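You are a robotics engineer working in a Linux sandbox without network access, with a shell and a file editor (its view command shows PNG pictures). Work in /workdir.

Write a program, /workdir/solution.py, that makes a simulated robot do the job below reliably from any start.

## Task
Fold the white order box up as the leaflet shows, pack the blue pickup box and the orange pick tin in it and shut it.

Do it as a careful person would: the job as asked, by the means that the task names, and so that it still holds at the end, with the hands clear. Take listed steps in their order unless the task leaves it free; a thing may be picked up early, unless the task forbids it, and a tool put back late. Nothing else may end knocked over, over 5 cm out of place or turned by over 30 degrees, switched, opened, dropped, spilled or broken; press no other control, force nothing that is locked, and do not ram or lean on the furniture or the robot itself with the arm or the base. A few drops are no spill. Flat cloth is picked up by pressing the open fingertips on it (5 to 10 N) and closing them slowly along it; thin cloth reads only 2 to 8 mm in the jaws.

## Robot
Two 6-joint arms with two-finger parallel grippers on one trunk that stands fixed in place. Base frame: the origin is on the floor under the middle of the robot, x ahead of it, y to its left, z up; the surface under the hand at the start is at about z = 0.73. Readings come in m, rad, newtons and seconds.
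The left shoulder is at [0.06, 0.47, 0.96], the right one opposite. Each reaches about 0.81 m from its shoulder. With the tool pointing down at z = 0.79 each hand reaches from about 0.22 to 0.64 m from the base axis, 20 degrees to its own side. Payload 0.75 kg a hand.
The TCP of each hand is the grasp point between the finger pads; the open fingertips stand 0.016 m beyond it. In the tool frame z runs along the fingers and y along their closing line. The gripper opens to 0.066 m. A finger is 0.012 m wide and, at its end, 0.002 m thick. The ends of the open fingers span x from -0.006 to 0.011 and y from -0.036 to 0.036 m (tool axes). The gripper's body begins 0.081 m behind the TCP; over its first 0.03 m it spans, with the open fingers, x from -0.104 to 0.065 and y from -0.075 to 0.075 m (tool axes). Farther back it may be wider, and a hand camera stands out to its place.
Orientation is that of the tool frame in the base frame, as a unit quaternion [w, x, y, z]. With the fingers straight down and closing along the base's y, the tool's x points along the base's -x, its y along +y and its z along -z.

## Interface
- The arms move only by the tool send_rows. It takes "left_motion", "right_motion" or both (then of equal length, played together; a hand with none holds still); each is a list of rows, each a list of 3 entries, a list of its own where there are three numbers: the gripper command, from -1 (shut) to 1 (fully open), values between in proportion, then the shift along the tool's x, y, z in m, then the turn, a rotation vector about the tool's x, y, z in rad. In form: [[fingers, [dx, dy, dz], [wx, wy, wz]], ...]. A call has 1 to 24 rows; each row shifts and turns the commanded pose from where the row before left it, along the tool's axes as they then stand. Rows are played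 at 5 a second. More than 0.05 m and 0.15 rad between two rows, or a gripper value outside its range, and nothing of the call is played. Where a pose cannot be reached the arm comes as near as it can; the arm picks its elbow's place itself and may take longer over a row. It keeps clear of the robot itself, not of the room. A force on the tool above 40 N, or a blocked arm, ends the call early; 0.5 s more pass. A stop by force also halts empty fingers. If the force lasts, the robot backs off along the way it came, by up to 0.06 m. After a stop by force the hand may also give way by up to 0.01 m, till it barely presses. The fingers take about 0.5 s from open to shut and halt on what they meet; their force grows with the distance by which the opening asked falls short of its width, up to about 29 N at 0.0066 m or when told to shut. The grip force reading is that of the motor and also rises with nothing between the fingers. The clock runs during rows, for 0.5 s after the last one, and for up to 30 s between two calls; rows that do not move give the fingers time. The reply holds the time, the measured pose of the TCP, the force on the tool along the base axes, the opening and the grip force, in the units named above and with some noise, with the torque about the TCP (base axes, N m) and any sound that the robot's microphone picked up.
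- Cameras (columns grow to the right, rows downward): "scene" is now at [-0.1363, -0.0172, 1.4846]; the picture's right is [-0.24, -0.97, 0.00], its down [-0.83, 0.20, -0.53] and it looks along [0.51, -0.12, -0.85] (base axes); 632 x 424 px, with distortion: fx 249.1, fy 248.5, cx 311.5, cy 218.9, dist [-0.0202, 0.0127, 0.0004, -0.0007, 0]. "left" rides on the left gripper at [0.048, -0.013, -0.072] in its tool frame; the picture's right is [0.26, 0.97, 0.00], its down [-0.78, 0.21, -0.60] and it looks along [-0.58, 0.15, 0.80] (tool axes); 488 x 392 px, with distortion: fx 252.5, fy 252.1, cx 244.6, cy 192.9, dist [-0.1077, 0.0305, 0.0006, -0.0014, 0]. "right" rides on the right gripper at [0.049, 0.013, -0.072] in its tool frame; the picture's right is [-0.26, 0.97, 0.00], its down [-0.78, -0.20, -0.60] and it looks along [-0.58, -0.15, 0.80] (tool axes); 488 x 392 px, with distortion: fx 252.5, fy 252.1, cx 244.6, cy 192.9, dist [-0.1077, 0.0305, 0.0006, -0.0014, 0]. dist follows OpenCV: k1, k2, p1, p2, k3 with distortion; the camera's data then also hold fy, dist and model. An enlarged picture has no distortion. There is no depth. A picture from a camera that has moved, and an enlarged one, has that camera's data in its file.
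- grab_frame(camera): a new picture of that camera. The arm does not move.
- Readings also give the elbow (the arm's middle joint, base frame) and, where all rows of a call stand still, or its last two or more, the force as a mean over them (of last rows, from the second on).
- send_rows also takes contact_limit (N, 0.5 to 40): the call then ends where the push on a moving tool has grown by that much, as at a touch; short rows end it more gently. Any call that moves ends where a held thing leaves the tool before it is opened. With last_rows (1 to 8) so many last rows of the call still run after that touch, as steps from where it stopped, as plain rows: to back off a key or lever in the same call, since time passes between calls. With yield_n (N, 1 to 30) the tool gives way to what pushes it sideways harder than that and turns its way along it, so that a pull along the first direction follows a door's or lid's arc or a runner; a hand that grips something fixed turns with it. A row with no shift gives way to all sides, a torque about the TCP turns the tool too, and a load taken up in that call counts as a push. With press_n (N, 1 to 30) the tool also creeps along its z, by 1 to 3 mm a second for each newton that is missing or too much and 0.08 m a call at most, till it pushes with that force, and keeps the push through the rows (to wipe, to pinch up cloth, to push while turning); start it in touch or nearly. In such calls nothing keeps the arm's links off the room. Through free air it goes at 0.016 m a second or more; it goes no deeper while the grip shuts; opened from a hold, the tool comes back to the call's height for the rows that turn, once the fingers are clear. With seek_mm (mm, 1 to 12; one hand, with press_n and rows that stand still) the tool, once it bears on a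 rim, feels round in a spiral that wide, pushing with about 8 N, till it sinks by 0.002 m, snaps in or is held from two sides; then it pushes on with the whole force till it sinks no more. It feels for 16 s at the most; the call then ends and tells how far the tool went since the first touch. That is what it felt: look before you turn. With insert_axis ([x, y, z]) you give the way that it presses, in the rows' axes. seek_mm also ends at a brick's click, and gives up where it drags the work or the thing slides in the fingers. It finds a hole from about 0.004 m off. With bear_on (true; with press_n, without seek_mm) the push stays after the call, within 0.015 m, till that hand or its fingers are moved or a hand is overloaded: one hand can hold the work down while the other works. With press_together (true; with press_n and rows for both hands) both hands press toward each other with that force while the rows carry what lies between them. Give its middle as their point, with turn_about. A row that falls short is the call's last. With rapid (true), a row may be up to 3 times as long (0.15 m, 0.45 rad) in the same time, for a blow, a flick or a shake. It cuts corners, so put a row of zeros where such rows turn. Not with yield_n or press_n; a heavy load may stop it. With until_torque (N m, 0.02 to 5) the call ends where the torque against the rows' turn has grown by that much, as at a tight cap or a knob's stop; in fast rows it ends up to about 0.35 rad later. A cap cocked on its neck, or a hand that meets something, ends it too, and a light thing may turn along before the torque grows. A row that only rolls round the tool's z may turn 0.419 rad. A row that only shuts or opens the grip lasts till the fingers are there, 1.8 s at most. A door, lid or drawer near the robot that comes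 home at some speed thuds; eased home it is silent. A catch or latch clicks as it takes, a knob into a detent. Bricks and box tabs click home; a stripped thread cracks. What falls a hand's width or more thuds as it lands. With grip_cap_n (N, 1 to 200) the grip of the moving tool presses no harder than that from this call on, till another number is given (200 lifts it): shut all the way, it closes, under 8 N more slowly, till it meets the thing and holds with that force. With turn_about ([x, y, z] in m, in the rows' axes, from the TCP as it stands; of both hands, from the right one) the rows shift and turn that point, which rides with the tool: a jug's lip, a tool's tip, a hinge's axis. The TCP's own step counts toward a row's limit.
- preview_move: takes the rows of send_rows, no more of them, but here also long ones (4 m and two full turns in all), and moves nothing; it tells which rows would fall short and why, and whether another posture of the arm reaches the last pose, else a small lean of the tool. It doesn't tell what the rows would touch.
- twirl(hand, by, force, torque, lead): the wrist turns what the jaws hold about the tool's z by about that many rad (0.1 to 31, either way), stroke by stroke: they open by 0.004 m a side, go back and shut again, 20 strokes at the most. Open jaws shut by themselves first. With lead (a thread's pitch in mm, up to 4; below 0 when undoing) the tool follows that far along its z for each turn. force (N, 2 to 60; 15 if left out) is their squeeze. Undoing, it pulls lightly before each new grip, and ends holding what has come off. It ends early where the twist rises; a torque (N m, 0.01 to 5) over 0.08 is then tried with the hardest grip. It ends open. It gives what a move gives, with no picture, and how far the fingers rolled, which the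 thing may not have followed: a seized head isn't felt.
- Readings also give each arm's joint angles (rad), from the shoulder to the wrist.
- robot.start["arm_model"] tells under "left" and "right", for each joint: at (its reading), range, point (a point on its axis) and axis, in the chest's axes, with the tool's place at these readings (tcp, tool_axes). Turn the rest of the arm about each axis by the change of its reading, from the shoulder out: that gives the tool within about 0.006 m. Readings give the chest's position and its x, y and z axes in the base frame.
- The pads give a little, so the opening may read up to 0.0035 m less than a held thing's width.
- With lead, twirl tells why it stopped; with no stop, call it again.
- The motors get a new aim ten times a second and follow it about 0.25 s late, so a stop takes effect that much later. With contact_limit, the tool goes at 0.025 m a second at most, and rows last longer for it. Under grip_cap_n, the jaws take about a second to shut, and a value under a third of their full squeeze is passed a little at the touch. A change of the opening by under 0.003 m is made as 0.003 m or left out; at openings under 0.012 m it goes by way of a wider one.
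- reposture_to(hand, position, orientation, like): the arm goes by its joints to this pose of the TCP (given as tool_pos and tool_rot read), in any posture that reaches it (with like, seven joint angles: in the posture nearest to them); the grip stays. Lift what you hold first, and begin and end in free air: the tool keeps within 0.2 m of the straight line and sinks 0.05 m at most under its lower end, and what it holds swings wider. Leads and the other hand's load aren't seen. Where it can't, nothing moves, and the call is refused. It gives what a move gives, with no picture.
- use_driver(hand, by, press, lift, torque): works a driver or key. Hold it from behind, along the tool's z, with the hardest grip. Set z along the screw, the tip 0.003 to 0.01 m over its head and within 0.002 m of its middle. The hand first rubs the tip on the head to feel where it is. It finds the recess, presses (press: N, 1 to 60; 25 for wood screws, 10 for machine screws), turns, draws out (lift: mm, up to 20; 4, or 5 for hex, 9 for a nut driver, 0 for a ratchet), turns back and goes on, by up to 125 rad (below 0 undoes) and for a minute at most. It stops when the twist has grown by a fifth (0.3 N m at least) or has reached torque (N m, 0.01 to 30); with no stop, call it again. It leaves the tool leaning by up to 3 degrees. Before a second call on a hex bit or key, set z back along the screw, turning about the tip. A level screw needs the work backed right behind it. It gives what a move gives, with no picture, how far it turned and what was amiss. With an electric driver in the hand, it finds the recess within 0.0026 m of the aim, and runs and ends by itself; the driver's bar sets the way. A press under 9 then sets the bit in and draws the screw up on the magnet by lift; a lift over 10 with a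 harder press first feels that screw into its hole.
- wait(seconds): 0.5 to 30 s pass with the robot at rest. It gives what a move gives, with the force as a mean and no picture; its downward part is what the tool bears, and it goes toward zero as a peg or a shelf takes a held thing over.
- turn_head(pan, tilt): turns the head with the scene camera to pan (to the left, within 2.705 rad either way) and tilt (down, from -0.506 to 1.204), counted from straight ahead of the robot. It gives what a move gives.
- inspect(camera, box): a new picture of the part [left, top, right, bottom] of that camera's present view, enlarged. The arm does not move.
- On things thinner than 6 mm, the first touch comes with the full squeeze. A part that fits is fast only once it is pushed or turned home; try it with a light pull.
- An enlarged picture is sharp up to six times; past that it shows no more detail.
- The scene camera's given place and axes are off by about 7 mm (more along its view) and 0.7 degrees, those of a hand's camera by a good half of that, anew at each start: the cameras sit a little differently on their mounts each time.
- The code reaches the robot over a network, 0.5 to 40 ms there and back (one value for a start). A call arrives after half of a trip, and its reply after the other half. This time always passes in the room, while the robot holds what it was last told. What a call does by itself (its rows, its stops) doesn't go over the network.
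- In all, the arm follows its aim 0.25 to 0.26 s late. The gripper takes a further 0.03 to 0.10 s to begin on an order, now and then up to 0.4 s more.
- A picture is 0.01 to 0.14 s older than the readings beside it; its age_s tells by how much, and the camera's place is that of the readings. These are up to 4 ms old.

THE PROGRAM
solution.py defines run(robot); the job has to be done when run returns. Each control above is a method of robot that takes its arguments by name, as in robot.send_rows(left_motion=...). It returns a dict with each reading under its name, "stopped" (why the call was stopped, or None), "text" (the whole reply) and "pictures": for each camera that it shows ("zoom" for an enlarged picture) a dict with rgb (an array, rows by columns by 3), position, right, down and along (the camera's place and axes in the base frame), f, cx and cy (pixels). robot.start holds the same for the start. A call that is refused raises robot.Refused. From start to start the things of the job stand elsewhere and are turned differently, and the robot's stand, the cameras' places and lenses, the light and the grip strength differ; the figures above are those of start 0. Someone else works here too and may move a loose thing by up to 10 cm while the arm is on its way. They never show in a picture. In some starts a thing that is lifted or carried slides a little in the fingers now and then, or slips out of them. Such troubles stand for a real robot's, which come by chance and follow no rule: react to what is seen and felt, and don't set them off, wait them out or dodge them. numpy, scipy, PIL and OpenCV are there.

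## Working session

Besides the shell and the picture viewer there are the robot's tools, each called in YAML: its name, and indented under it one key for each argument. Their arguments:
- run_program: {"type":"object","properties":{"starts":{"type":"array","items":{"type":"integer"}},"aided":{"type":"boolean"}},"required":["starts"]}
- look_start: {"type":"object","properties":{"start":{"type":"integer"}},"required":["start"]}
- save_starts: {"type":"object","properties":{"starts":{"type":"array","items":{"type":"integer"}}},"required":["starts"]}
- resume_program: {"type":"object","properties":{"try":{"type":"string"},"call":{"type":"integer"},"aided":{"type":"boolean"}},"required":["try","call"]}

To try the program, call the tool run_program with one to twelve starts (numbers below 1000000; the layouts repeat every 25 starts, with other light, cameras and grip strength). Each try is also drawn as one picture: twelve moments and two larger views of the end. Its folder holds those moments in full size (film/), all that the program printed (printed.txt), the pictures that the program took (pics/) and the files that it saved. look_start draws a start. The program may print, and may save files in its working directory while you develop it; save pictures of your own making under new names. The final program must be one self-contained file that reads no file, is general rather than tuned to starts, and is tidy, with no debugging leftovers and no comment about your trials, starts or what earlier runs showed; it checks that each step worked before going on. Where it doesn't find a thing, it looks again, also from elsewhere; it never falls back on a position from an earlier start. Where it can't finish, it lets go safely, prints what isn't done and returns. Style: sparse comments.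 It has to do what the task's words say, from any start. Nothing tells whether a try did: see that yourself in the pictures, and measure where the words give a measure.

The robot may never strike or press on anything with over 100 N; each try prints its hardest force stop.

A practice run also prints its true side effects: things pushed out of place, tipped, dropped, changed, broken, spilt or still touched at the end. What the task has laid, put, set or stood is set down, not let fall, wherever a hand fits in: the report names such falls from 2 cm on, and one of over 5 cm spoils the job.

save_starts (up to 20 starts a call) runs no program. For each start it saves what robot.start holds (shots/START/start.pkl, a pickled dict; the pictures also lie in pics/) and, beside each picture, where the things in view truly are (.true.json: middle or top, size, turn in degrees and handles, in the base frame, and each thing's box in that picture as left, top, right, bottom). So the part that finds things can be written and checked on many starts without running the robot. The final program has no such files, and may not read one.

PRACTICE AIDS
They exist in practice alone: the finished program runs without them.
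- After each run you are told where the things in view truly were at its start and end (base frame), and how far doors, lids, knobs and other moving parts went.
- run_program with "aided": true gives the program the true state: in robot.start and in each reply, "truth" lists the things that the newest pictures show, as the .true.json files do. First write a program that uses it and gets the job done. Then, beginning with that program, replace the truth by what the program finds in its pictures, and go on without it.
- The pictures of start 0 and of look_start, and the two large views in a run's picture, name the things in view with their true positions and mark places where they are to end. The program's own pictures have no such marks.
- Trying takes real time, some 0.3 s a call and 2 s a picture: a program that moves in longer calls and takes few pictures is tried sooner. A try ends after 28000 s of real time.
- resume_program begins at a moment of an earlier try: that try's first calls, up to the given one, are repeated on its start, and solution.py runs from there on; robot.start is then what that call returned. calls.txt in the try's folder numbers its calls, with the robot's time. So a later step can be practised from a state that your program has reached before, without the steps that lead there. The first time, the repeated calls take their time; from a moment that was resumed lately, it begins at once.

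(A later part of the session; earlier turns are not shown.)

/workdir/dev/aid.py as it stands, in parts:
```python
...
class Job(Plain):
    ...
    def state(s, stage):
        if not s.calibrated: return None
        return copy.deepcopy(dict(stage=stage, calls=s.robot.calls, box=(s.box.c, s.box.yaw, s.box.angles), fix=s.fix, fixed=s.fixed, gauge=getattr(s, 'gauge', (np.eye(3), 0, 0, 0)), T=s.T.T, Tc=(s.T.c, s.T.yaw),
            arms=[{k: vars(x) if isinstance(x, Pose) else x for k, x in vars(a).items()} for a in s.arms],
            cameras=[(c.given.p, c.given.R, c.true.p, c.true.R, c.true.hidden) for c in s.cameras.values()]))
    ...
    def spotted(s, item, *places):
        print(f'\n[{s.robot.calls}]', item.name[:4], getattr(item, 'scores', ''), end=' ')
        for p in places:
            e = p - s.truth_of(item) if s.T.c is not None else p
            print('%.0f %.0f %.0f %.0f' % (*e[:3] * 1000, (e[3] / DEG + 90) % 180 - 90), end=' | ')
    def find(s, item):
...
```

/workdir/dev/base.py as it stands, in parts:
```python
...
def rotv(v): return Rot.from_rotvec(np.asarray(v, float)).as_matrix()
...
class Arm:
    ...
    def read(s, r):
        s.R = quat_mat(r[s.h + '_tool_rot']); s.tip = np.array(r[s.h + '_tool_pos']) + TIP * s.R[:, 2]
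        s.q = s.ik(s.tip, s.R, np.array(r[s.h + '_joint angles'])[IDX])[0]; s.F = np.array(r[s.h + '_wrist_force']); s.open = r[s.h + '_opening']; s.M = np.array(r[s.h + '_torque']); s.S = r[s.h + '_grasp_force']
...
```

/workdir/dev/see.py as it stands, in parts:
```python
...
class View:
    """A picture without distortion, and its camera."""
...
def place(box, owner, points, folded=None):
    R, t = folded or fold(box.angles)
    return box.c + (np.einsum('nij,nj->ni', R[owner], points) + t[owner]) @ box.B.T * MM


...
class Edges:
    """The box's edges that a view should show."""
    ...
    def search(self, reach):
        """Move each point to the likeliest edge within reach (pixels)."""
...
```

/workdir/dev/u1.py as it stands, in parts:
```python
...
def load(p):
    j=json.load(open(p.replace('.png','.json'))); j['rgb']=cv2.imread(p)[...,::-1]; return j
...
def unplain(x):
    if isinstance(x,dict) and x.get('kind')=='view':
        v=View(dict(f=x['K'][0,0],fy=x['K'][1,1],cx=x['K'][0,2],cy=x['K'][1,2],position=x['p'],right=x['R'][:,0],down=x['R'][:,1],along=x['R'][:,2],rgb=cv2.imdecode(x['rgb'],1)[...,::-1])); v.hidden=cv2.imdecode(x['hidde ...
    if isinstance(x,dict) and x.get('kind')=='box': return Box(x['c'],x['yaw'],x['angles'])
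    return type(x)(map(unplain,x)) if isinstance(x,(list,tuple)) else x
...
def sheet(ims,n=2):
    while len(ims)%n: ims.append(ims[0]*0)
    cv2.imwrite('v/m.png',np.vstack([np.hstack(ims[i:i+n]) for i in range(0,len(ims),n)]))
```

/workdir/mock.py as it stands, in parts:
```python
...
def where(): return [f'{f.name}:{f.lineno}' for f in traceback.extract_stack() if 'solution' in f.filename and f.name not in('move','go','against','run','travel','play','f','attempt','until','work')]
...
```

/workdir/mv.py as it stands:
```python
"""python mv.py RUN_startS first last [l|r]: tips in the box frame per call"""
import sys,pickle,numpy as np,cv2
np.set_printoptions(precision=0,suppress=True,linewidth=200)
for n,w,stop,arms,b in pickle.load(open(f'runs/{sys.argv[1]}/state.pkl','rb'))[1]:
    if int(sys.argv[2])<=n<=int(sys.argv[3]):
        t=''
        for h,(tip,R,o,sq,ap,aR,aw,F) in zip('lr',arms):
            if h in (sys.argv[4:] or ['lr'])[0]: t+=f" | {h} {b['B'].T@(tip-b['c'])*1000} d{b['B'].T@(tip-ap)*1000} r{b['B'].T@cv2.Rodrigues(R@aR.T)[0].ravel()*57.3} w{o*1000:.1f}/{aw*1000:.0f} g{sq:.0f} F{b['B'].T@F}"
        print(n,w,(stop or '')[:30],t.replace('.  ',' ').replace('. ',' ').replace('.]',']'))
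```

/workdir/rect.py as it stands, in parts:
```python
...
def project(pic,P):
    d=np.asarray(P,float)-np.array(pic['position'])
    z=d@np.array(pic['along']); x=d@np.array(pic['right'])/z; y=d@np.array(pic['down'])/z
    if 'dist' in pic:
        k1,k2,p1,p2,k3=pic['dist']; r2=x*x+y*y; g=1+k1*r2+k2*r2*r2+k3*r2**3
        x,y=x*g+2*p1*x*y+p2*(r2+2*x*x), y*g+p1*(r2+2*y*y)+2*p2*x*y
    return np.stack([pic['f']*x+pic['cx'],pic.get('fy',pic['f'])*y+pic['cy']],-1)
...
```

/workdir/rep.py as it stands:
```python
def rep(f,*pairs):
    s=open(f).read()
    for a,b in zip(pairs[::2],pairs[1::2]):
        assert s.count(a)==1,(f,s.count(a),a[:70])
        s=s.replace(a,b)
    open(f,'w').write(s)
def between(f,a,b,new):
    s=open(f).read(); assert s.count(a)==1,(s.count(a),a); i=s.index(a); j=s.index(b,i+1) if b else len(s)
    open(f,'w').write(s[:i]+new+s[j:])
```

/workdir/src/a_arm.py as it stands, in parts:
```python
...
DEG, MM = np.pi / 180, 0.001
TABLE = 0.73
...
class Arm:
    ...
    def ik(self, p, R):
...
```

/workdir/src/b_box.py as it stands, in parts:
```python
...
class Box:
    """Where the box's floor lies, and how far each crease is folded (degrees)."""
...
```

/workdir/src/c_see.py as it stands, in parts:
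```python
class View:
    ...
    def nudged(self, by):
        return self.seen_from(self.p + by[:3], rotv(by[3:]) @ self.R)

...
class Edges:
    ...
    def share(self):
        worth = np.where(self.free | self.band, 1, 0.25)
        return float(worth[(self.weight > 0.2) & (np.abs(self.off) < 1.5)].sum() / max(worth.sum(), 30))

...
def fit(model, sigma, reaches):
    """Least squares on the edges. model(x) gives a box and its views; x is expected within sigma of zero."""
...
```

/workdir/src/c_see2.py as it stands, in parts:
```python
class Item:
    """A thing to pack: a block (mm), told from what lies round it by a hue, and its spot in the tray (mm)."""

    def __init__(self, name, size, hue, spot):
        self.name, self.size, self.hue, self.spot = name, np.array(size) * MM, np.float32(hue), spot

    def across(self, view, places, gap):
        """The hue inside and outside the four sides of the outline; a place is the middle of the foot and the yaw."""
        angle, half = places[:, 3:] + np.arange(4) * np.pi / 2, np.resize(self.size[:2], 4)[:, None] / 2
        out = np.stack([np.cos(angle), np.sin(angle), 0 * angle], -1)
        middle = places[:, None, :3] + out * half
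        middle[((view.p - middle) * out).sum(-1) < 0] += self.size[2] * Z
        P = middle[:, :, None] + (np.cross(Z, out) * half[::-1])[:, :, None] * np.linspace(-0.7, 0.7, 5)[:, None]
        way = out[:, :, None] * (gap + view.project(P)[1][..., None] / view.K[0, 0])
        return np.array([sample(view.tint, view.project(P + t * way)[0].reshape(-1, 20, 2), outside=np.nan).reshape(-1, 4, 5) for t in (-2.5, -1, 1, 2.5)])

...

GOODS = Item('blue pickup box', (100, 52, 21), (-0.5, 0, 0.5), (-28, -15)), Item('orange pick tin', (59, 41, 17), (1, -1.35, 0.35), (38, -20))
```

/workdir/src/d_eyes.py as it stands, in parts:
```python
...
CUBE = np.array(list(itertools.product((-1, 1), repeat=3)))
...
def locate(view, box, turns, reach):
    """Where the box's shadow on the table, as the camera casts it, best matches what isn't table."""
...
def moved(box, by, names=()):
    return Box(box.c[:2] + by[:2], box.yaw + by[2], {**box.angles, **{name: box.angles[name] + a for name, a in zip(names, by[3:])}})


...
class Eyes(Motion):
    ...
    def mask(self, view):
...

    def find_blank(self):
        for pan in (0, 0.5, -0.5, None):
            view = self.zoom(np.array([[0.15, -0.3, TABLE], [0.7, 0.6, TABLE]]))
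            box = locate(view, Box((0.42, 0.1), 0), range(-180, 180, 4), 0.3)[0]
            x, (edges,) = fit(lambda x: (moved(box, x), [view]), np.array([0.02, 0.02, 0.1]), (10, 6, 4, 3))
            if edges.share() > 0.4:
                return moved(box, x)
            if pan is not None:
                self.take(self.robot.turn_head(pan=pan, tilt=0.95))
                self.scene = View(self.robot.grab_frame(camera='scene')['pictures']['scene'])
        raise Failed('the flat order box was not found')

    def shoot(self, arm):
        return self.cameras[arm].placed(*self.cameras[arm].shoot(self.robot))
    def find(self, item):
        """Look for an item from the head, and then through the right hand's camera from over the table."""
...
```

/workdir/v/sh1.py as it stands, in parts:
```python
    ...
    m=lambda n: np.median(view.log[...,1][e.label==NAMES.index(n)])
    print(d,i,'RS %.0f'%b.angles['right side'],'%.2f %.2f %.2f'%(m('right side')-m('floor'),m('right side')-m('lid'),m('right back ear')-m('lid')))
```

View /workdir/v/m.png

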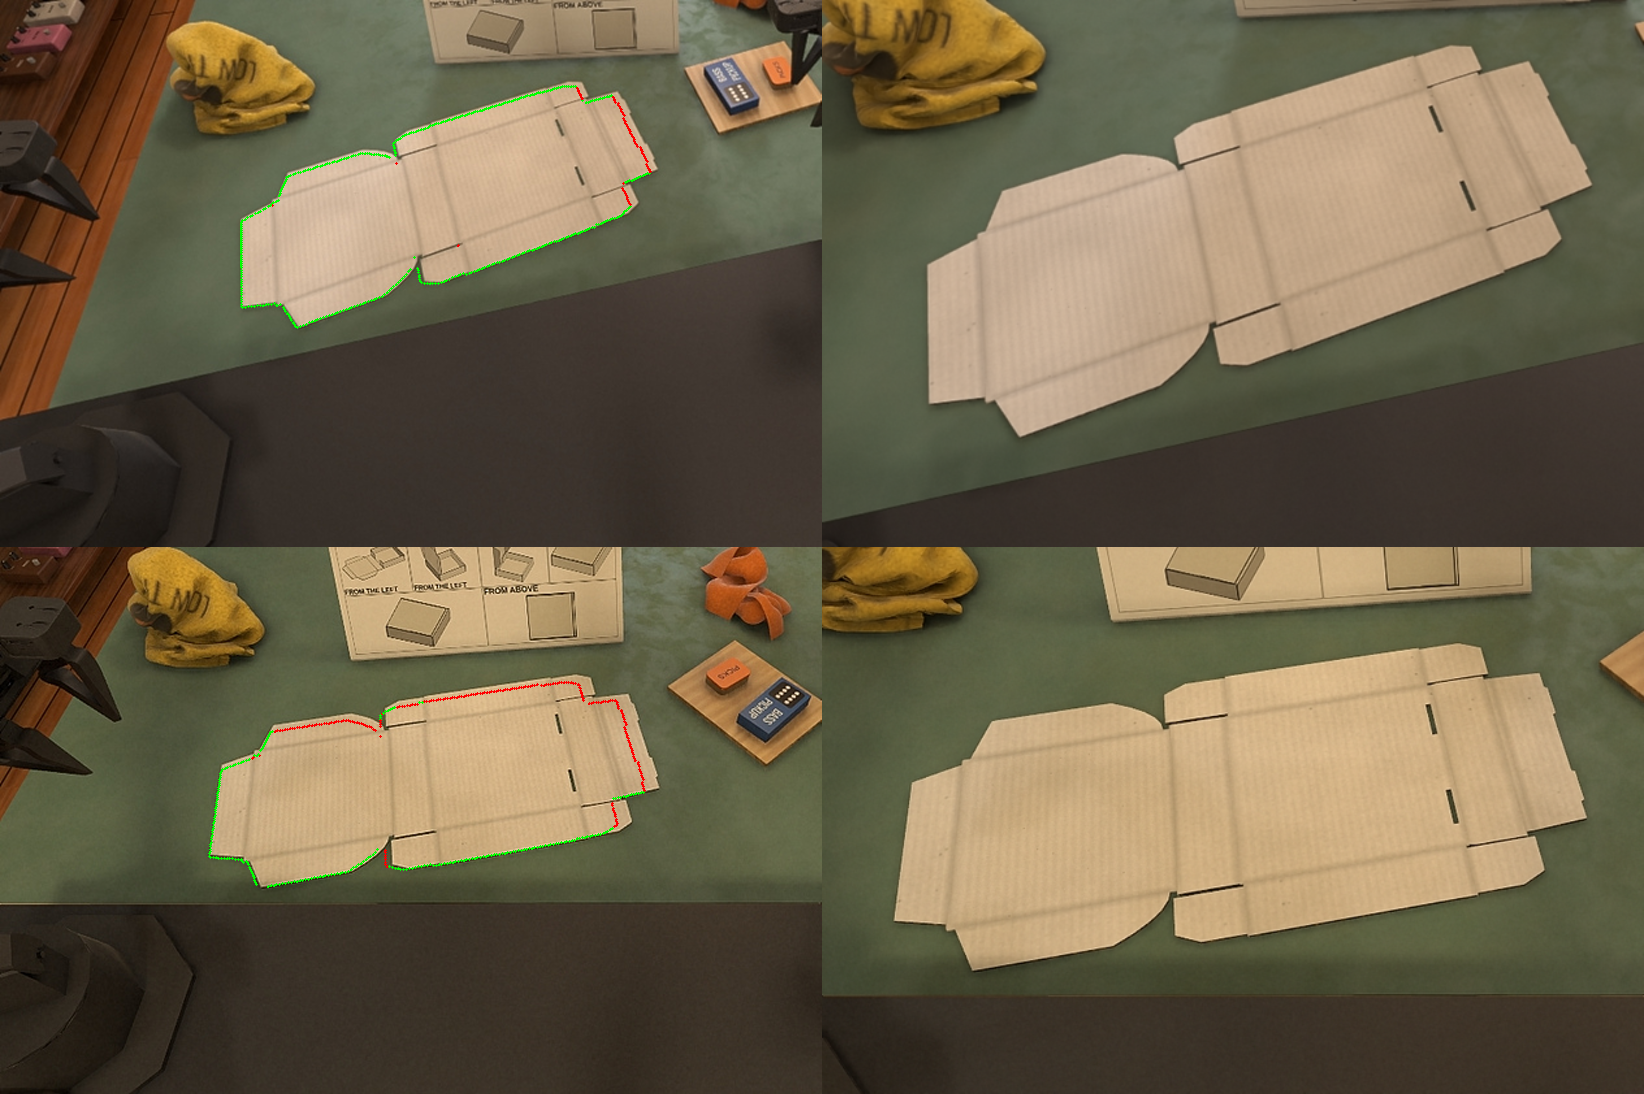

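```bash
cd /workdir && cat mont.py; ls runs/084_start17/pics | grep png | awk -F_ '$1>=575 && $1<=625' | tr '\n' ' '; python mv.py 084_start17 557 606 | cut -c1-220
```

```text
import sys,glob,cv2,numpy as np
d=sorted(glob.glob('runs/*'))[-1] if sys.argv[1]=='last' else glob.glob('runs/%s*'%sys.argv[1])[0]
pat=sys.argv[2] if len(sys.argv)>2 else 'zoom'
f=sorted(x for x in glob.glob(d+'/pics/*.png') if any(p in x.split('/')[-1] for p in pat.split(',')) and '000_' not in x)
if len(sys.argv)>3: f=eval('f['+sys.argv[3]+']')
W=int(sys.argv[4]) if len(sys.argv)>4 else 520
ims=[]
for x in f:
    im=cv2.imread(x); im=cv2.resize(im,(W,int(W*0.7)),interpolation=cv2.INTER_AREA); im=(255*(im/255.)**0.8).astype(np.uint8)
    cv2.putText(im,x.split('/')[-1][:-4],(4,16),0,0.5,(0,255,255),1); ims.append(im)
n=min(len(ims),1600//W if len(ims)!=4 else 2)
while len(ims)%n: ims.append(ims[0]*0)
cv2.imwrite('v/m.png',np.vstack([np.hstack(ims[i:i+n]) for i in range(0,len(ims),n)])); print(d,len(f))
592_left.png 593_right.png 594_zoom.png 606_scene.png 615_scene.png 618_scene.png 559 fold_wing:1205   | l [-475 -32 212] d[-4 -1 2] r[ 0 -0 1] w63.9/66 g0 F[ 3 0 -6] | r [131 130 221] d[ 1 -6 -2] r[-1 -0 0] w66.0/66 g0 F[-2 2 -1]
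561 take_card:1083   | l [-475 -32 212] d[-4 -1 2] r[ 0 -0 1] w63.9/66 g0 F[ 2 0 -6] | r [105 134 174] d[ 1 -1 -0] r[-0 -0 0] w19.8/20 g0 F[-2 2 -1]
563 grip:275   | l [-475 -32 212] d[-4 -1 2] r[ 0 -0 1] w63.9/66 g0 F[ 2 0 -6] | r [105 135 173] d[ 1 -0 -1] r[-0 0 0] w2.1/0 g21 F[-0 -0 -1]
565 grip:275   | l [-475 -32 212] d[-4 -1 2] r[ 0 -0 1] w63.9/66 g0 F[ 2 0 -6] | r [105 135 173] d[ 1 -0 -1] r[-0 0 0] w2.1/0 g21 F[-1 0 -3]
567 fold_wing:1208   | l [-475 -32 212] d[-4 -1 2] r[ 0 -0 1] w63.9/66 g0 F[ 2 0 -6] | r [103 113 175] d[-1 -0 1] r[-0 0 0] w2.1/0 g21 F[-1 2 -1]
570 wrap:1186   | l [-152 112 196] d[ 0 2 -1] r[-0 0 0] w33.9/34 g0 F[-0 -0 1] | r [103 112 175] d[-1 -1 2] r[ 0 -0 0] w2.1/0 g21 F[-1 1 -1]
572 wrap:1187   | l [-142 112 158] d[1 2 1] r[ 0 -0 0] w33.9/34 g0 F[-1 -1 1] | r [103 112 175] d[-1 -1 2] r[ 0 -0 0] w2.1/0 g22 F[-1 1 -1]
574 wrap:1190   | l [-69 125 158] d[-10 11 -0] r[0 0 1] w8.4/0 g8 F[ 4 1 -0] | r [112 119 174] d[8 6 1] r[ 0 -0 -0] w2.1/0 g22 F[-5 2 -5]
576 grip:275   | l [-69 125 158] d[-10 11 -0] r[0 0 1] w8.4/0 g8 F[ 5 1 -1] | r [112 119 174] d[8 6 1] r[ 0 -0 -0] w2.1/0 g21 F[-3 1 -2]
579 fold_wing:1211   | l [-70 128 158] d[-11 13 -0] r[0 0 2] w8.1/0 g7 F[ 4 -1 -0] | r [ 78 102 171] d[ 4 -1 -1] r[-0 -1 0] w2.1/0 g21 F[-1 2 -2]
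582 fold_wing:1213   | l [-67 125 157] d[-8 10 -1] r[0 0 1] w8.1/0 g7 F[ 2 -0 1] | r [101 104 171] d[8 6 0] r[ 0 -1 -2] w2.1/0 g21 F[-4 1 -3]
584 release:282   | l [-64 121 158] d[-4 7 -1] r[0 0 1] w8.1/0 g7 F[ 0 -1 1] | r [ 99 102 171] d[6 5 0] r[-0 -0 -1] w30.0/30 g0 F[-2 1 -1]
586 fold_wing:1216   | l [-63 121 158] d[-4 7 -0] r[0 0 1] w8.1/0 g8 F[ 1 -1 0] | r [101 70 207] d[ 1 -2 -0] r[-0 -0 -0] w30.0/30 g0 F[-5 4 -6]
588 wrap:1186   | l [-62 119 158] d[-3 5 -0] r[0 0 1] w8.1/0 g7 F[-0 -1 1] | r [152 111 201] d[-1 2 3] r[ 1 1 -0] w33.0/34 g0 F[ 1 -1 -2]
590 wrap:1187   | l [-62 119 158] d[-3 5 -0] r[0 0 1] w8.1/0 g7 F[ 0 -1 0] | r [142 110 158] d[-0 1 1] r[0 0 0] w33.0/34 g0 F[-1 1 -1]
592 wrap:1190   | l [-57 113 158] d[ 3 -1 0] r[ 0 0 -0] w8.1/0 g8 F[-2 1 1] | r [ 58 114 160] d[-1 0 2] r[1 0 0] w0.0/0 g17 F[ 3 -1 0]
594 grip:275   | l [-57 113 158] d[ 3 -1 0] r[ 0 0 -0] w8.1/0 g8 F[-1 1 0] | r [ 58 115 160] d[-1 1 2] r[1 0 0] w0.0/0 g17 F[ 1 -0 1]
599 clear:1324   | l [-58 115 157] d[-1 1 -1] r[0 0 0] w24.3/24 g0 F[ 0 -1 2] | r [ 58 116 160] d[0 1 0] r[ 1 -0 -0] w15.9/16 g0 F[ 0 -1 1]
601 clear:1324   | l [-96 117 232] d[-2 1 -0] r[1 0 0] w24.3/24 g0 F[1 0 0] | r [ 94 115 235] d[-2 -1 0] r[1 0 0] w15.9/16 g0 F[ 2 -1 1]
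602 clear:1328   | l [-96 116 227] d[-2 1 -5] r[0 0 0] w24.3/24 g0 F[-4 -3 6] | r [ 95 116 235] d[-1 -1 1] r[1 0 0] w15.9/16 g0 F[ 3 -1 1]
603 clear:1328   | l [-96 116 227] d[ 0 -0 -1] r[-0 0 -0] w24.3/24 g0 F[-0 -0 0] | r [ 95 115 230] d[-0 -1 -4] r[ 0 -0 0] w15.9/16 g0 F[ 6 -3 6]
605 park:289   | l [-477 -29 208] d[-6 1 -2] r[-1 1 1] w66.0/66 g0 F[ 4 2 -4] | r [289 -33 208] d[-0 0 -2] r[-1 0 0] w66.0/66 g0 F[-2 1 -5]
```

```bash
cd /workdir && python - <<'E'
import cv2,numpy as np,glob
ims=[]
for d in ('084_start17','084_start18','084_start6'):
    f=sorted(glob.glob(f'runs/{d}/pics/*.png')); 
    c={'084_start17':594,'084_start18':639,'084_start6':557}[d]
    g=[x for x in f if abs(int(x.split('/')[-1].split('_')[0])-c)<8 and 'scene' not in x]; print(g)
    ims.append(np.hstack([cv2.resize((255*(cv2.imread(x)/255.)**0.7).astype(np.uint8),(540,400)) for x in g[:3]]))
cv2.imwrite('v/m.png',np.vstack(ims))
E
```

```text
['runs/084_start17/pics/592_left.png', 'runs/084_start17/pics/593_right.png', 'runs/084_start17/pics/594_zoom.png']
['runs/084_start18/pics/637_left.png', 'runs/084_start18/pics/638_right.png', 'runs/084_start18/pics/639_zoom.png']
['runs/084_start6/pics/556_left.png', 'runs/084_start6/pics/557_right.png', 'runs/084_start6/pics/558_zoom.png']
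```

View /workdir/v/m.png

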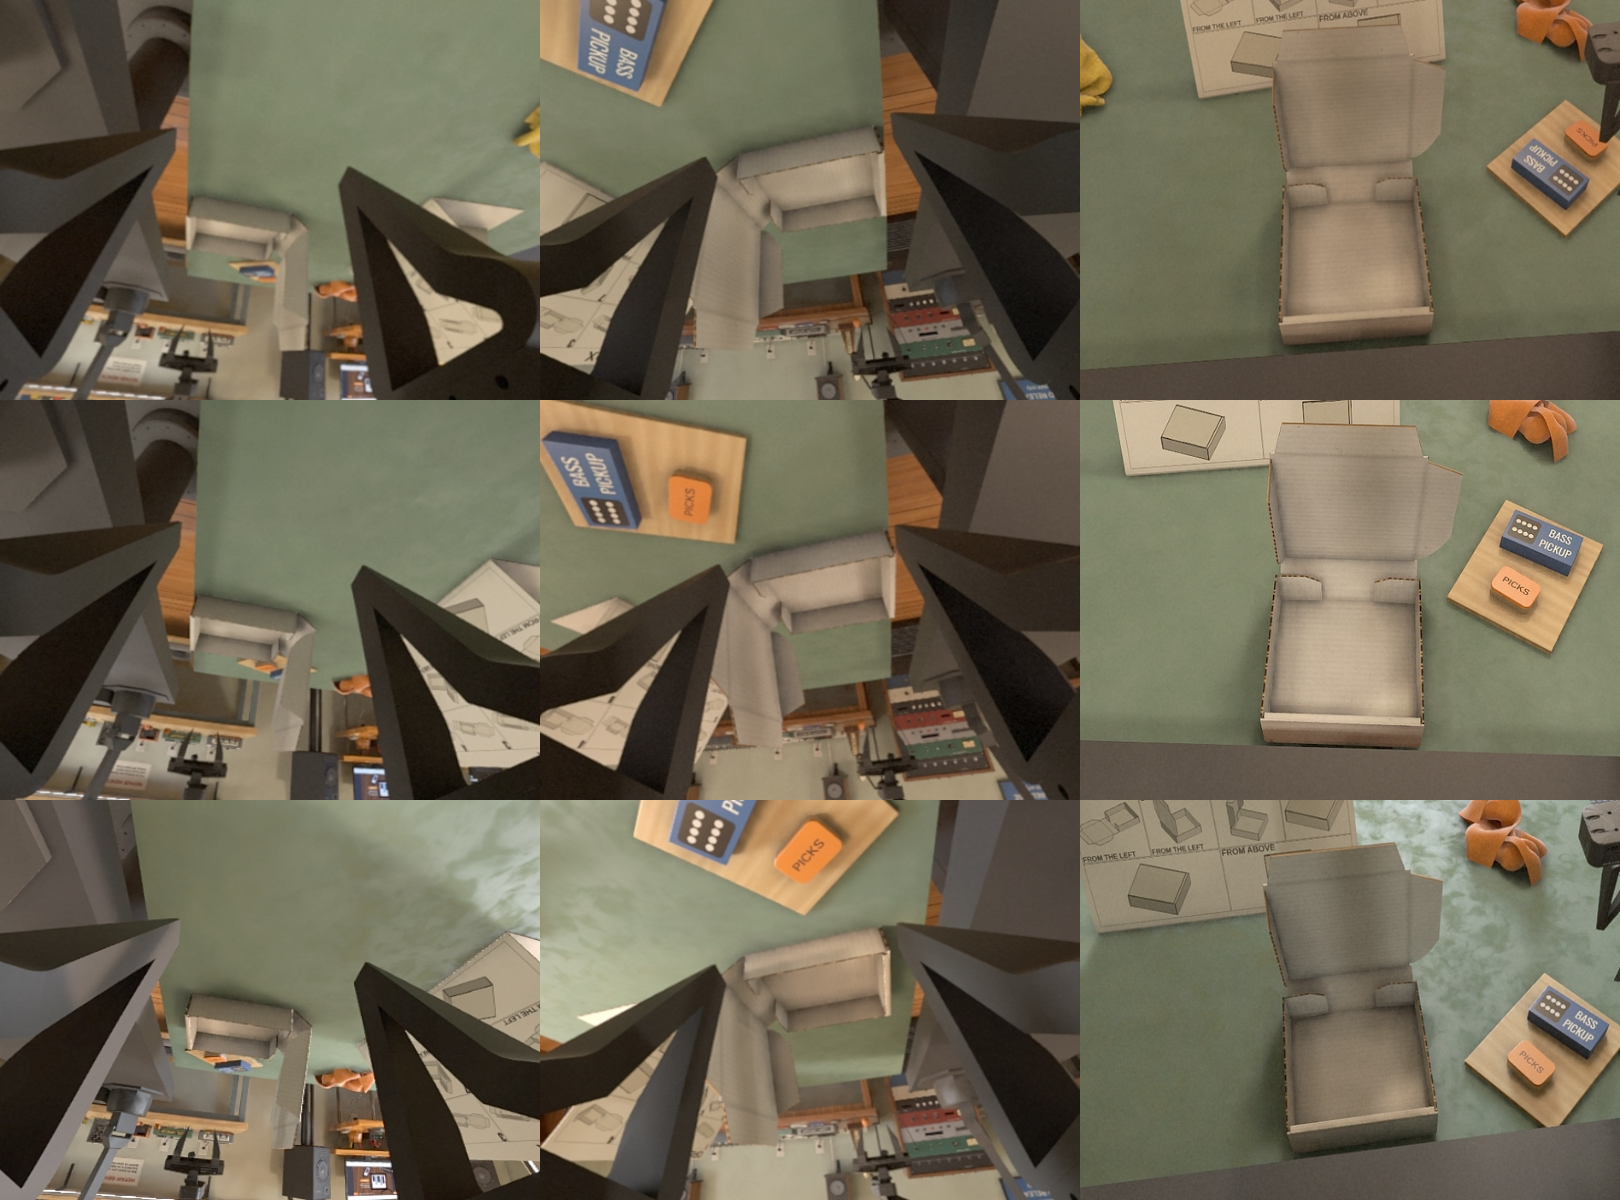

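```bash
cd /workdir && cat > pic.py <<'E'
"""python pic.py RUN_startS:call[,call…] … : the pictures taken just after those calls (3 per row)"""
import cv2,numpy as np,glob,sys
rows=[]
for a in sys.argv[1:]:
    d,calls=a.split(':')
    f=[x for x in sorted(glob.glob(f'runs/{d}/pics/*.png'),key=lambda x:int(x.split('/')[-1].split('_')[0])) if '/000_' not in x]
    C=[int(l.split()[0]) for l in open(f'runs/{d}/calls.txt') if l.split()[-1] in ('grab_frame','inspect')]
    assert len(C)==len(f),(len(C),len(f))
    for c in calls.split(','):
        g=[x for x,k in zip(f,C) if k>int(c)][:3]; print([x.split('/')[-1] for x in g])
        rows.append(np.hstack([cv2.resize((255*(cv2.imread(x)/255.)**0.7).astype(np.uint8),(540,400)) for x in g]))
cv2.imwrite('v/m.png',np.vstack(rows))
E
python pic.py 084_start17:594 084_start18:639 084_start6:557
```

```text
['633_left.png', '634_right.png', '635_zoom.png']
['677_left.png', '678_right.png', '679_zoom.png']
['596_left.png', '597_right.png', '598_zoom.png']
```

View /workdir/v/m.png

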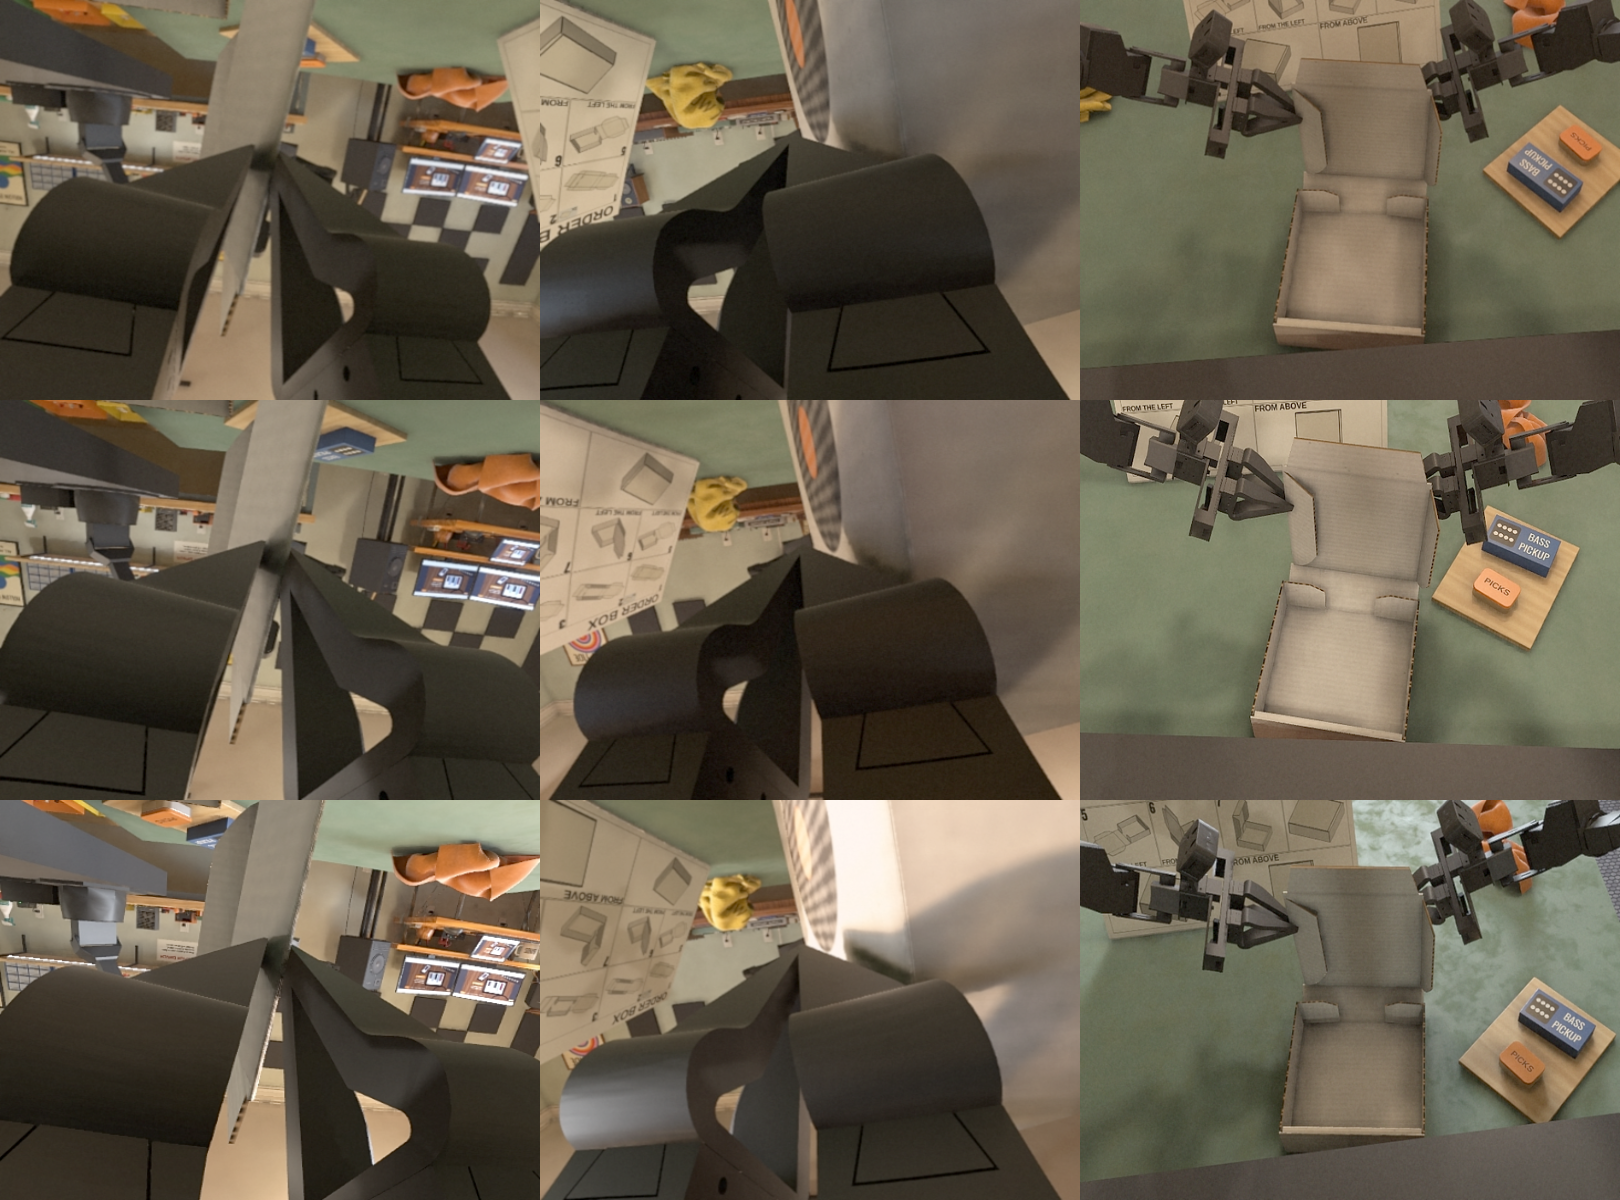

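```bash
cd /workdir && cat > v/g3.py <<'E'
exec(open('dev/u1.py').read())
def box3(view,item,place,im,k,col):
    P=place[:3]+(CUBE*item.size/2+[0,0,item.size[2]/2])@rotv(Z*place[3]).T; xy=view.project(P)[0]*k
    for i in range(8):
        for j in range(i):
            if np.abs(CUBE[i]-CUBE[j]).sum()==2: cv2.line(im,tuple(np.int32(xy[i]*4)),tuple(np.int32(xy[j]*4)),col,1,cv2.LINE_AA,2)
ims=[]
for d in sys.argv[1:]:
    L=pickle.load(open(f'runs/{d}/log.pkl','rb')); st=pickle.load(open(f'runs/{d}/state.pkl','rb'))[0]['fill']; R,a,b,turn=st['gauge']
    n=0
    for e in L:
        if e[0]=='goods' and 'tin' in e[1][1] and all(v['K'][0,0]<300 for v in e[1][0]) and len(e[1][0])==2 and n<1:
            n+=1; _,(views,name,seen),truth,fresh,T=unplain(e); item=GOODS[1]; t=T[name]
            tp=np.r_[b+R@(np.array(t['centre'])-a)-Z*item.size[2]/2,t['yaw']*DEG+turn]; print(d,t['size'],tp,seen)
            row=[]
            for v in views:
                k=2; im=cv2.resize(v.rgb[...,::-1],None,fx=k,fy=k,interpolation=cv2.INTER_CUBIC); box3(v,item,tp,im,k,(0,255,0))
                if seen is not None: box3(v,item,seen,im,k,(255,0,255))
                tint=v.log@item.hue; g=cv2.resize(np.uint8(np.clip((tint-np.percentile(tint,5))/np.ptp(np.percentile(tint,(5,99.5))),0,1)*255),None,fx=k,fy=k); 
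                c=np.clip(np.int32(v.project(tp[:3])[0]*k),200,np.array(im.shape[1::-1])-200); s=np.s_[c[1]-200:c[1]+200,c[0]-200:c[0]+200]
                row+=[im[s],np.dstack([g[s]]*3)]
            ims.append(np.hstack(row))
sheet(ims,1)
E
python v/g3.py 084_start21 084_start18 084_start6
```

```text
084_start21 [0.059, 0.041, 0.017] [ 0.51 -0.3   0.74  1.09] [ 0.53 -0.29  0.73  2.72]
084_start18 [0.059, 0.041, 0.017] [ 0.43 -0.21  0.74 -2.18] [ 0.44 -0.2   0.73  0.98]
084_start6 [0.059, 0.041, 0.017] [ 0.3  -0.22  0.74 -2.51] [ 0.3  -0.22  0.73  0.65]
```

View /workdir/v/m.png

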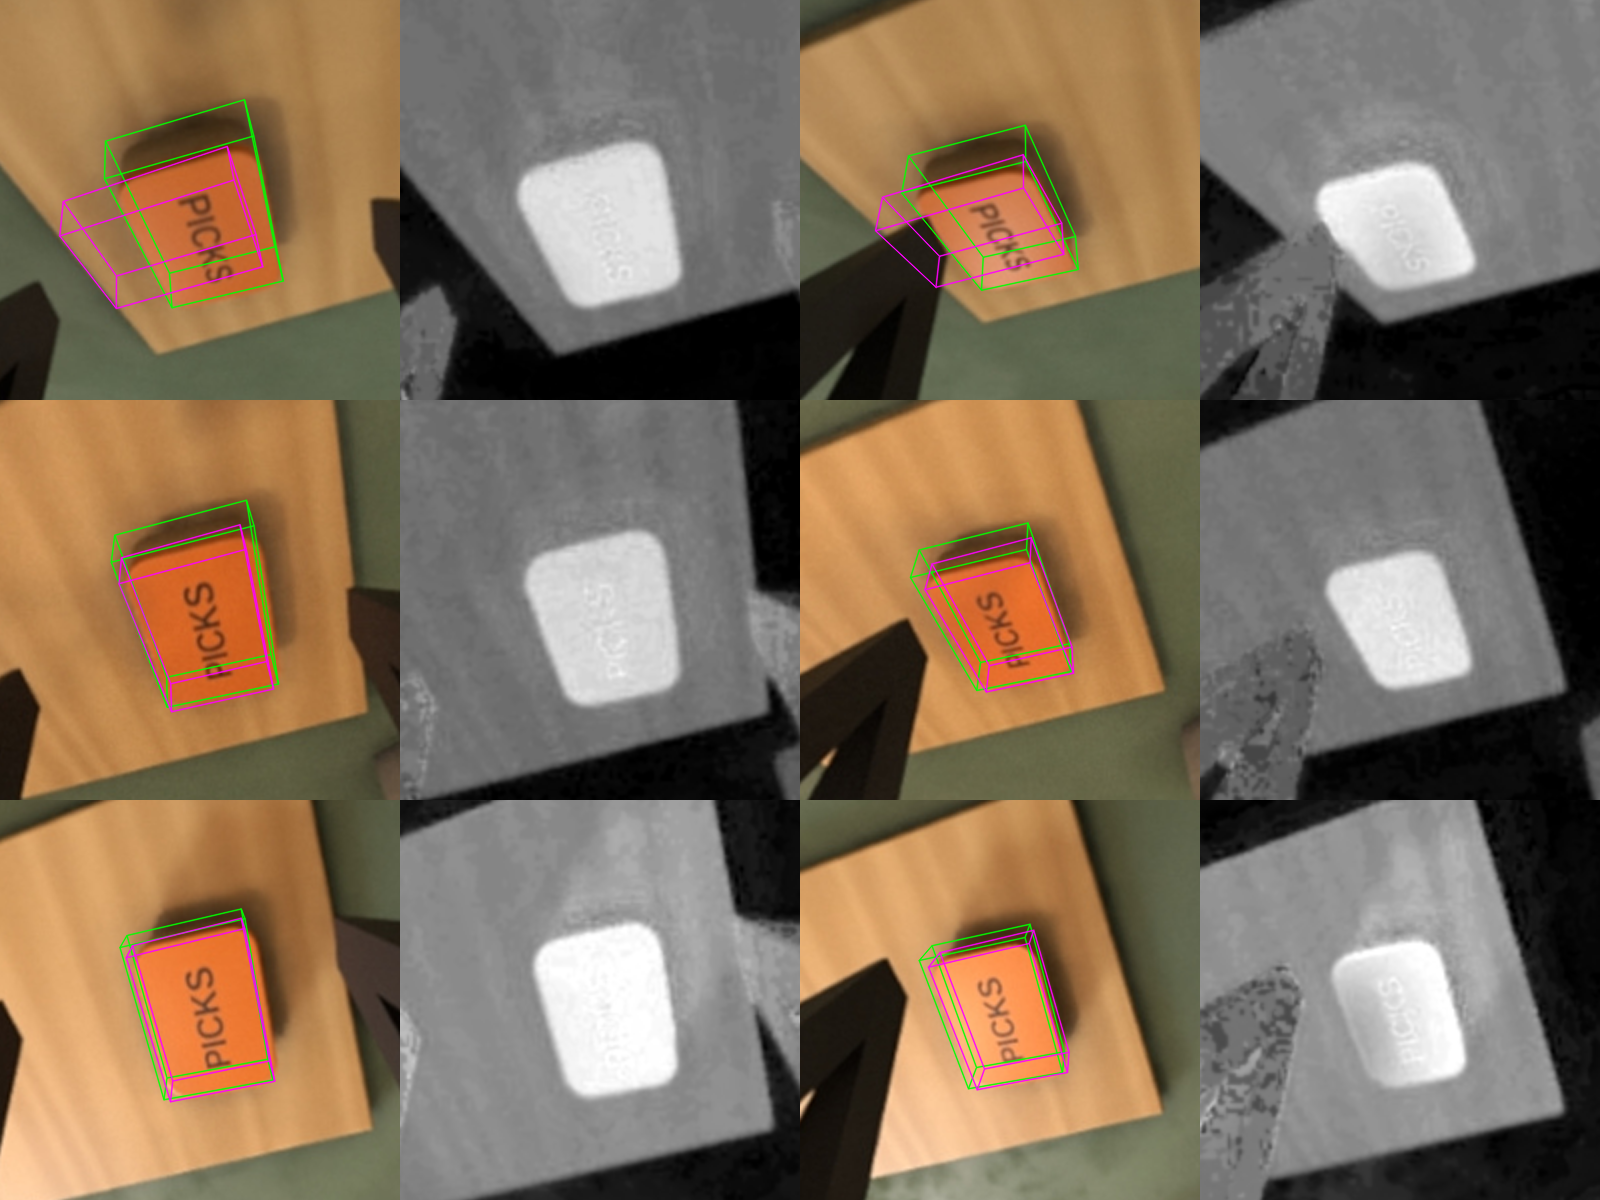

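```bash
cd /workdir && cat > v/p.py <<'E'
from rep import *
rep('src/c_see2.py',
'''    """A thing to pack: a block (mm), told from what lies round it by a hue, and its spot in the tray (mm)."""

    def __init__(self, name, size, hue, spot):
        self.name, self.size, self.hue, self.spot = name, np.array(size) * MM, np.float32(hue), spot
''','''    """A thing to pack: a block, the height at which its paint begins, the hue that tells it from the ground, and its spot in the tray (mm)."""

    def __init__(self, name, size, bare, hue, spot):
        self.name, self.size, self.bare, self.hue, self.spot = name, np.array(size) * MM, bare * MM, np.float32(hue), spot
''',
"""        middle[((view.p - middle) * out).sum(-1) < 0] += self.size[2] * Z
""","""        middle[..., 2] += np.where(((view.p - middle) * out).sum(-1) < 0, self.size[2], self.bare)
""",
"""GOODS = Item('blue pickup box', (100, 52, 21), (-0.5, 0, 0.5), (-28, -15)), Item('orange pick tin', (59, 41, 17), (1, -1.35, 0.35), (38, -20))
""","""GOODS = (Item('blue pickup box', (100, 52, 21), 0, (-0.5, 0, 0.5), (-28, -15)),
         Item('orange pick tin', (59, 41, 17), 11, (1, -1.35, 0.35), (38, -20)))
""")
between('src/d_eyes.py',"    def find_blank(self):","            if pan is not None:",
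'''    def find_blank(self):
        """Find the flat box; its known size also tells roughly where the scene camera sits."""
        def nudge(x):
            return x[3:9] + x[9] * np.r_[self.scene.R[:, 2], 0, 0, 0]
        for pan in (0, 0.5, -0.5, None):
            view = self.zoom(np.array([[0.15, -0.3, TABLE], [0.7, 0.6, TABLE]]))
            box = locate(view, Box((0.42, 0.1), 0), range(-180, 180, 4), 0.3)[0]
            sigma = np.array([0.04, 0.04, 0.1] + [0.004] * 3 + [0.008] * 3 + [0.025])
            x, (edges,) = fit(lambda x: (moved(box, x), [view.nudged(nudge(x))]), sigma, (20, 14, 10, 6, 4, 3))
            if edges.share() > 0.5:
                self.fix = self.fix + nudge(x)
                return moved(box, x)
''')
E
PYTHONPATH=. python v/p.py; cat > v/g4.py <<'E'
exec(open('dev/u1.py').read())
for d in sorted(glob.glob('runs/08[34]*')):
    L=pickle.load(open(f'{d}/log.pkl','rb')); st=pickle.load(open(f'{d}/state.pkl','rb'))[0].get('fill')
    if not st: continue
    R,a,b,turn=st['gauge']
    for e in L:
        if e[0]=='goods' and 'tin' in e[1][1]:
            _,(views,name,seen),truth,fresh,T=unplain(e); item=GOODS[1]; t=T[name]
            tp=np.r_[b+R@(np.array(t['centre'])-a)-Z*item.size[2]/2,t['yaw']*DEG+turn]
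            hand=all(v.K[0,0]<300 for v in views); out=''
            for bare in ((9,11,13) if hand else (11,)):
                item.bare=bare*MM
                p=item.find(views,tp[:2]+0.01,0.05) if hand else item.find(views,(0.48,-0.15),(0.3,0.45))
                out+=' | '+('None' if p is None else '%.0f %.0f %.0f %.0f'%(*(p-tp)[:3]*1000,((p-tp)[3]/DEG+90)%180-90))+' %.2f %.2f'%(item.scores[0].sum(),item.scores[1])
            print(d[5:],'hand' if hand else 'wide',len(views),'z%.0f'%((tp[2]-TABLE)*1000),out)
E
python v/g4.py
cat > v/a.py <<'E'
exec(open('dev/u1.py').read())
class E_(Eyes):
    def zoom(s,*a): return s.mask(View(load(s.file)).nudged(s.fix))
for d in sorted(glob.glob('runs/08[34]*')):
    class R: start=pickle.load(open('shots/10/start.pkl','rb'))
    e=E_(R); e.scene=View(load(d+'/pics/000_scene.png')); e.file=sorted(glob.glob(d+'/pics/*zoom.png'))[0]
    for a in e.arms: a.q=a.ik(a.home.p,a.home.R)[0]; a.tip,a.R=a.home.p,a.home.R
    b=e.find_blank(); print(d,b.c[:2]*1000,round(b.yaw/DEG,1),e.fix*1000,Edges(e.zoom(),b).search(2).share(),open(d+'/printed.txt').read().split(';')[0].strip())
E
python v/a.py
```

```text
083_start33 wide 2 z9  | -1 2 2 0 0.44 1.00
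083_start33 hand 1 z9  | 1 4 -1 -2 0.00 1.00 | 0 3 0 -2 0.00 1.00 | -1 2 2 -3 0.12 1.00
083_start33 wide 2 z3  | -2 1 5 -0 0.43 1.00
083_start33 wide 3 z3  | -2 1 5 -1 0.55 1.00
084_start17 wide 2 z9  | None 0.42 0.56
084_start17 wide 3 z9  | None 0.42 0.56
084_start17 wide 3 z9  | None 0.39 0.56
084_start17 wide 3 z9  | 1 1 -3 2 0.39 0.94
084_start17 hand 1 z9  | -2 1 1 0 0.09 1.00 | -2 1 1 0 0.15 1.00 | -1 1 2 -0 0.25 1.00
084_start17 hand 2 z9  | -2 1 0 1 0.18 1.00 | -2 1 1 1 0.16 1.00 | -1 1 2 0 0.16 1.00
084_start17 wide 2 z3  | 0 1 2 -1 0.48 1.00
084_start17 wide 3 z3  | 1 1 0 -1 0.35 1.00
084_start18 wide 2 z9  | -1 2 2 -0 0.35 1.00
084_start18 hand 1 z9  | 2 4 -3 0 0.00 1.00 | 1 3 -1 2 0.00 1.00 | -0 2 -0 2 0.15 1.00
084_start18 hand 2 z9  | 3 5 -4 -0 0.14 1.00 | 1 4 -3 0 0.15 1.00 | 0 3 -1 1 0.15 1.00
084_start18 wide 2 z3  | 0 2 1 0 0.39 1.00
084_start21 wide 2 z9  | 1 1 -0 1 0.41 1.00
084_start21 wide 3 z9  | 1 1 -1 1 0.41 1.00
084_start21 wide 3 z9  | 4 0 -4 1 0.46 1.00
084_start21 wide 3 z9  | 0 2 2 -0 0.46 1.00
084_start21 hand 1 z9  | 3 5 -3 -2 0.00 1.00 | 2 4 -2 -1 0.00 1.00 | 0 1 1 -1 0.22 1.00
084_start21 hand 2 z9  | 5 6 -4 -1 0.00 1.00 | 3 4 -2 -0 0.00 1.00 | 1 2 0 -0 0.21 1.00
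084_start21 wide 2 z21  | None 0.42 0.46
084_start21 hand 1 z21  | None 0.26 0.38 | None 0.26 0.38 | None 0.20 0.44
084_start21 hand 2 z21  | None 0.00 0.38 | None 0.20 0.38 | None 0.26 0.44
084_start21 wide 2 z21  | None 0.38 0.49
084_start21 wide 3 z21  | None 0.38 0.74
084_start21 hand 1 z21  | None 0.16 0.29 | None 0.26 0.28 | None 0.25 0.28
084_start21 hand 2 z21  | None 0.32 0.28 | None 0.34 0.30 | None 0.30 0.29
084_start21 hand 3 z21  | None 0.30 0.43 | None 0.24 0.66 | None 0.16 0.50
084_start21 wide 2 z21  | None 0.50 0.59
084_start21 wide 3 z21  | None 0.59 0.71
084_start21 wide 3 z21  | None 0.48 0.56
084_start21 wide 3 z21  | None 0.48 0.54
084_start21 wide 3 z21  | None 0.52 0.54
084_start21 wide 3 z21  | None 0.44 0.52
084_start21 wide 3 z21  | None 0.39 0.46
084_start6 wide 2 z9  | -0 2 1 1 0.38 1.00
084_start6 hand 1 z9  | -0 3 -1 0 0.12 1.00 | -1 3 0 -0 0.15 1.00 | -1 3 1 -0 0.15 1.00
084_start6 hand 2 z9  | 0 3 -1 -1 0.23 1.00 | -1 3 0 -0 0.25 1.00 | -1 3 1 -1 0.28 1.00
084_start6 wide 2 z3  | -1 1 3 1 0.28 1.00
084_start6 wide 3 z3  | -0 1 3 1 0.55 1.00
084_start6 wide 3 z3  | 0 1 2 0 0.55 1.00
runs/083_start15 [451.44 127.44] -5.8 [-3.63 -0.27  5.43  3.66  5.32  0.08] 1.0 [5] found457 124 -6  ERR 4 -5 0.3
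runs/083_start33 [317.3  134.35] 12.8 [-1.18  0.23  2.2  -1.99 -3.13 -0.05] 1.0 [5] found313 135 13  ERR -7 -3 -0.2
runs/083_start9 [465.56  79.56] -8.0 [ 2.47 -0.2  -3.11  1.64  4.02 -0.01] 1.0 [5] found470 79 -8  ERR 5 -5 0.1
runs/084_start16 [440.13  46.46] -3.1 [  9.93  -2.31 -14.04  -2.28   4.65   0.09] 0.9978213507625272 [5] found444 60 -3  ERR 2 14 -0.5
runs/084_start17 [388.79  19.59] 10.1 [ 6.22 -0.38 -7.82  1.51 -0.7  -0.23] 1.0 [5] found387 20 10  ERR 0 -9 0.5
runs/084_start18 [382.78 109.07] -21.3 [  9.71   0.32 -15.22   2.07   1.63   0.16] 1.0 [5] found390 115 -21  ERR 15 7 0.5
runs/084_start21 [408.07  53.14] 9.2 [  5.55  -2.04 -11.94   1.83  -0.28  -0.09] 1.0 [5] found410 60 9
runs/084_start24 [431.88  84.07] 6.7 [ 13.32  -5.21 -24.55  -0.31   8.22   0.34] 0.9978308026030369 [8] found436 83 7  ERR 5 2 0.1
runs/084_start6 [333.79  90.3 ] -17.6 [ 1.19 -0.18 -1.94  0.66 -4.5   0.13] 1.0 [5] found329 90 -18  ERR -10 -3 -0.5
```

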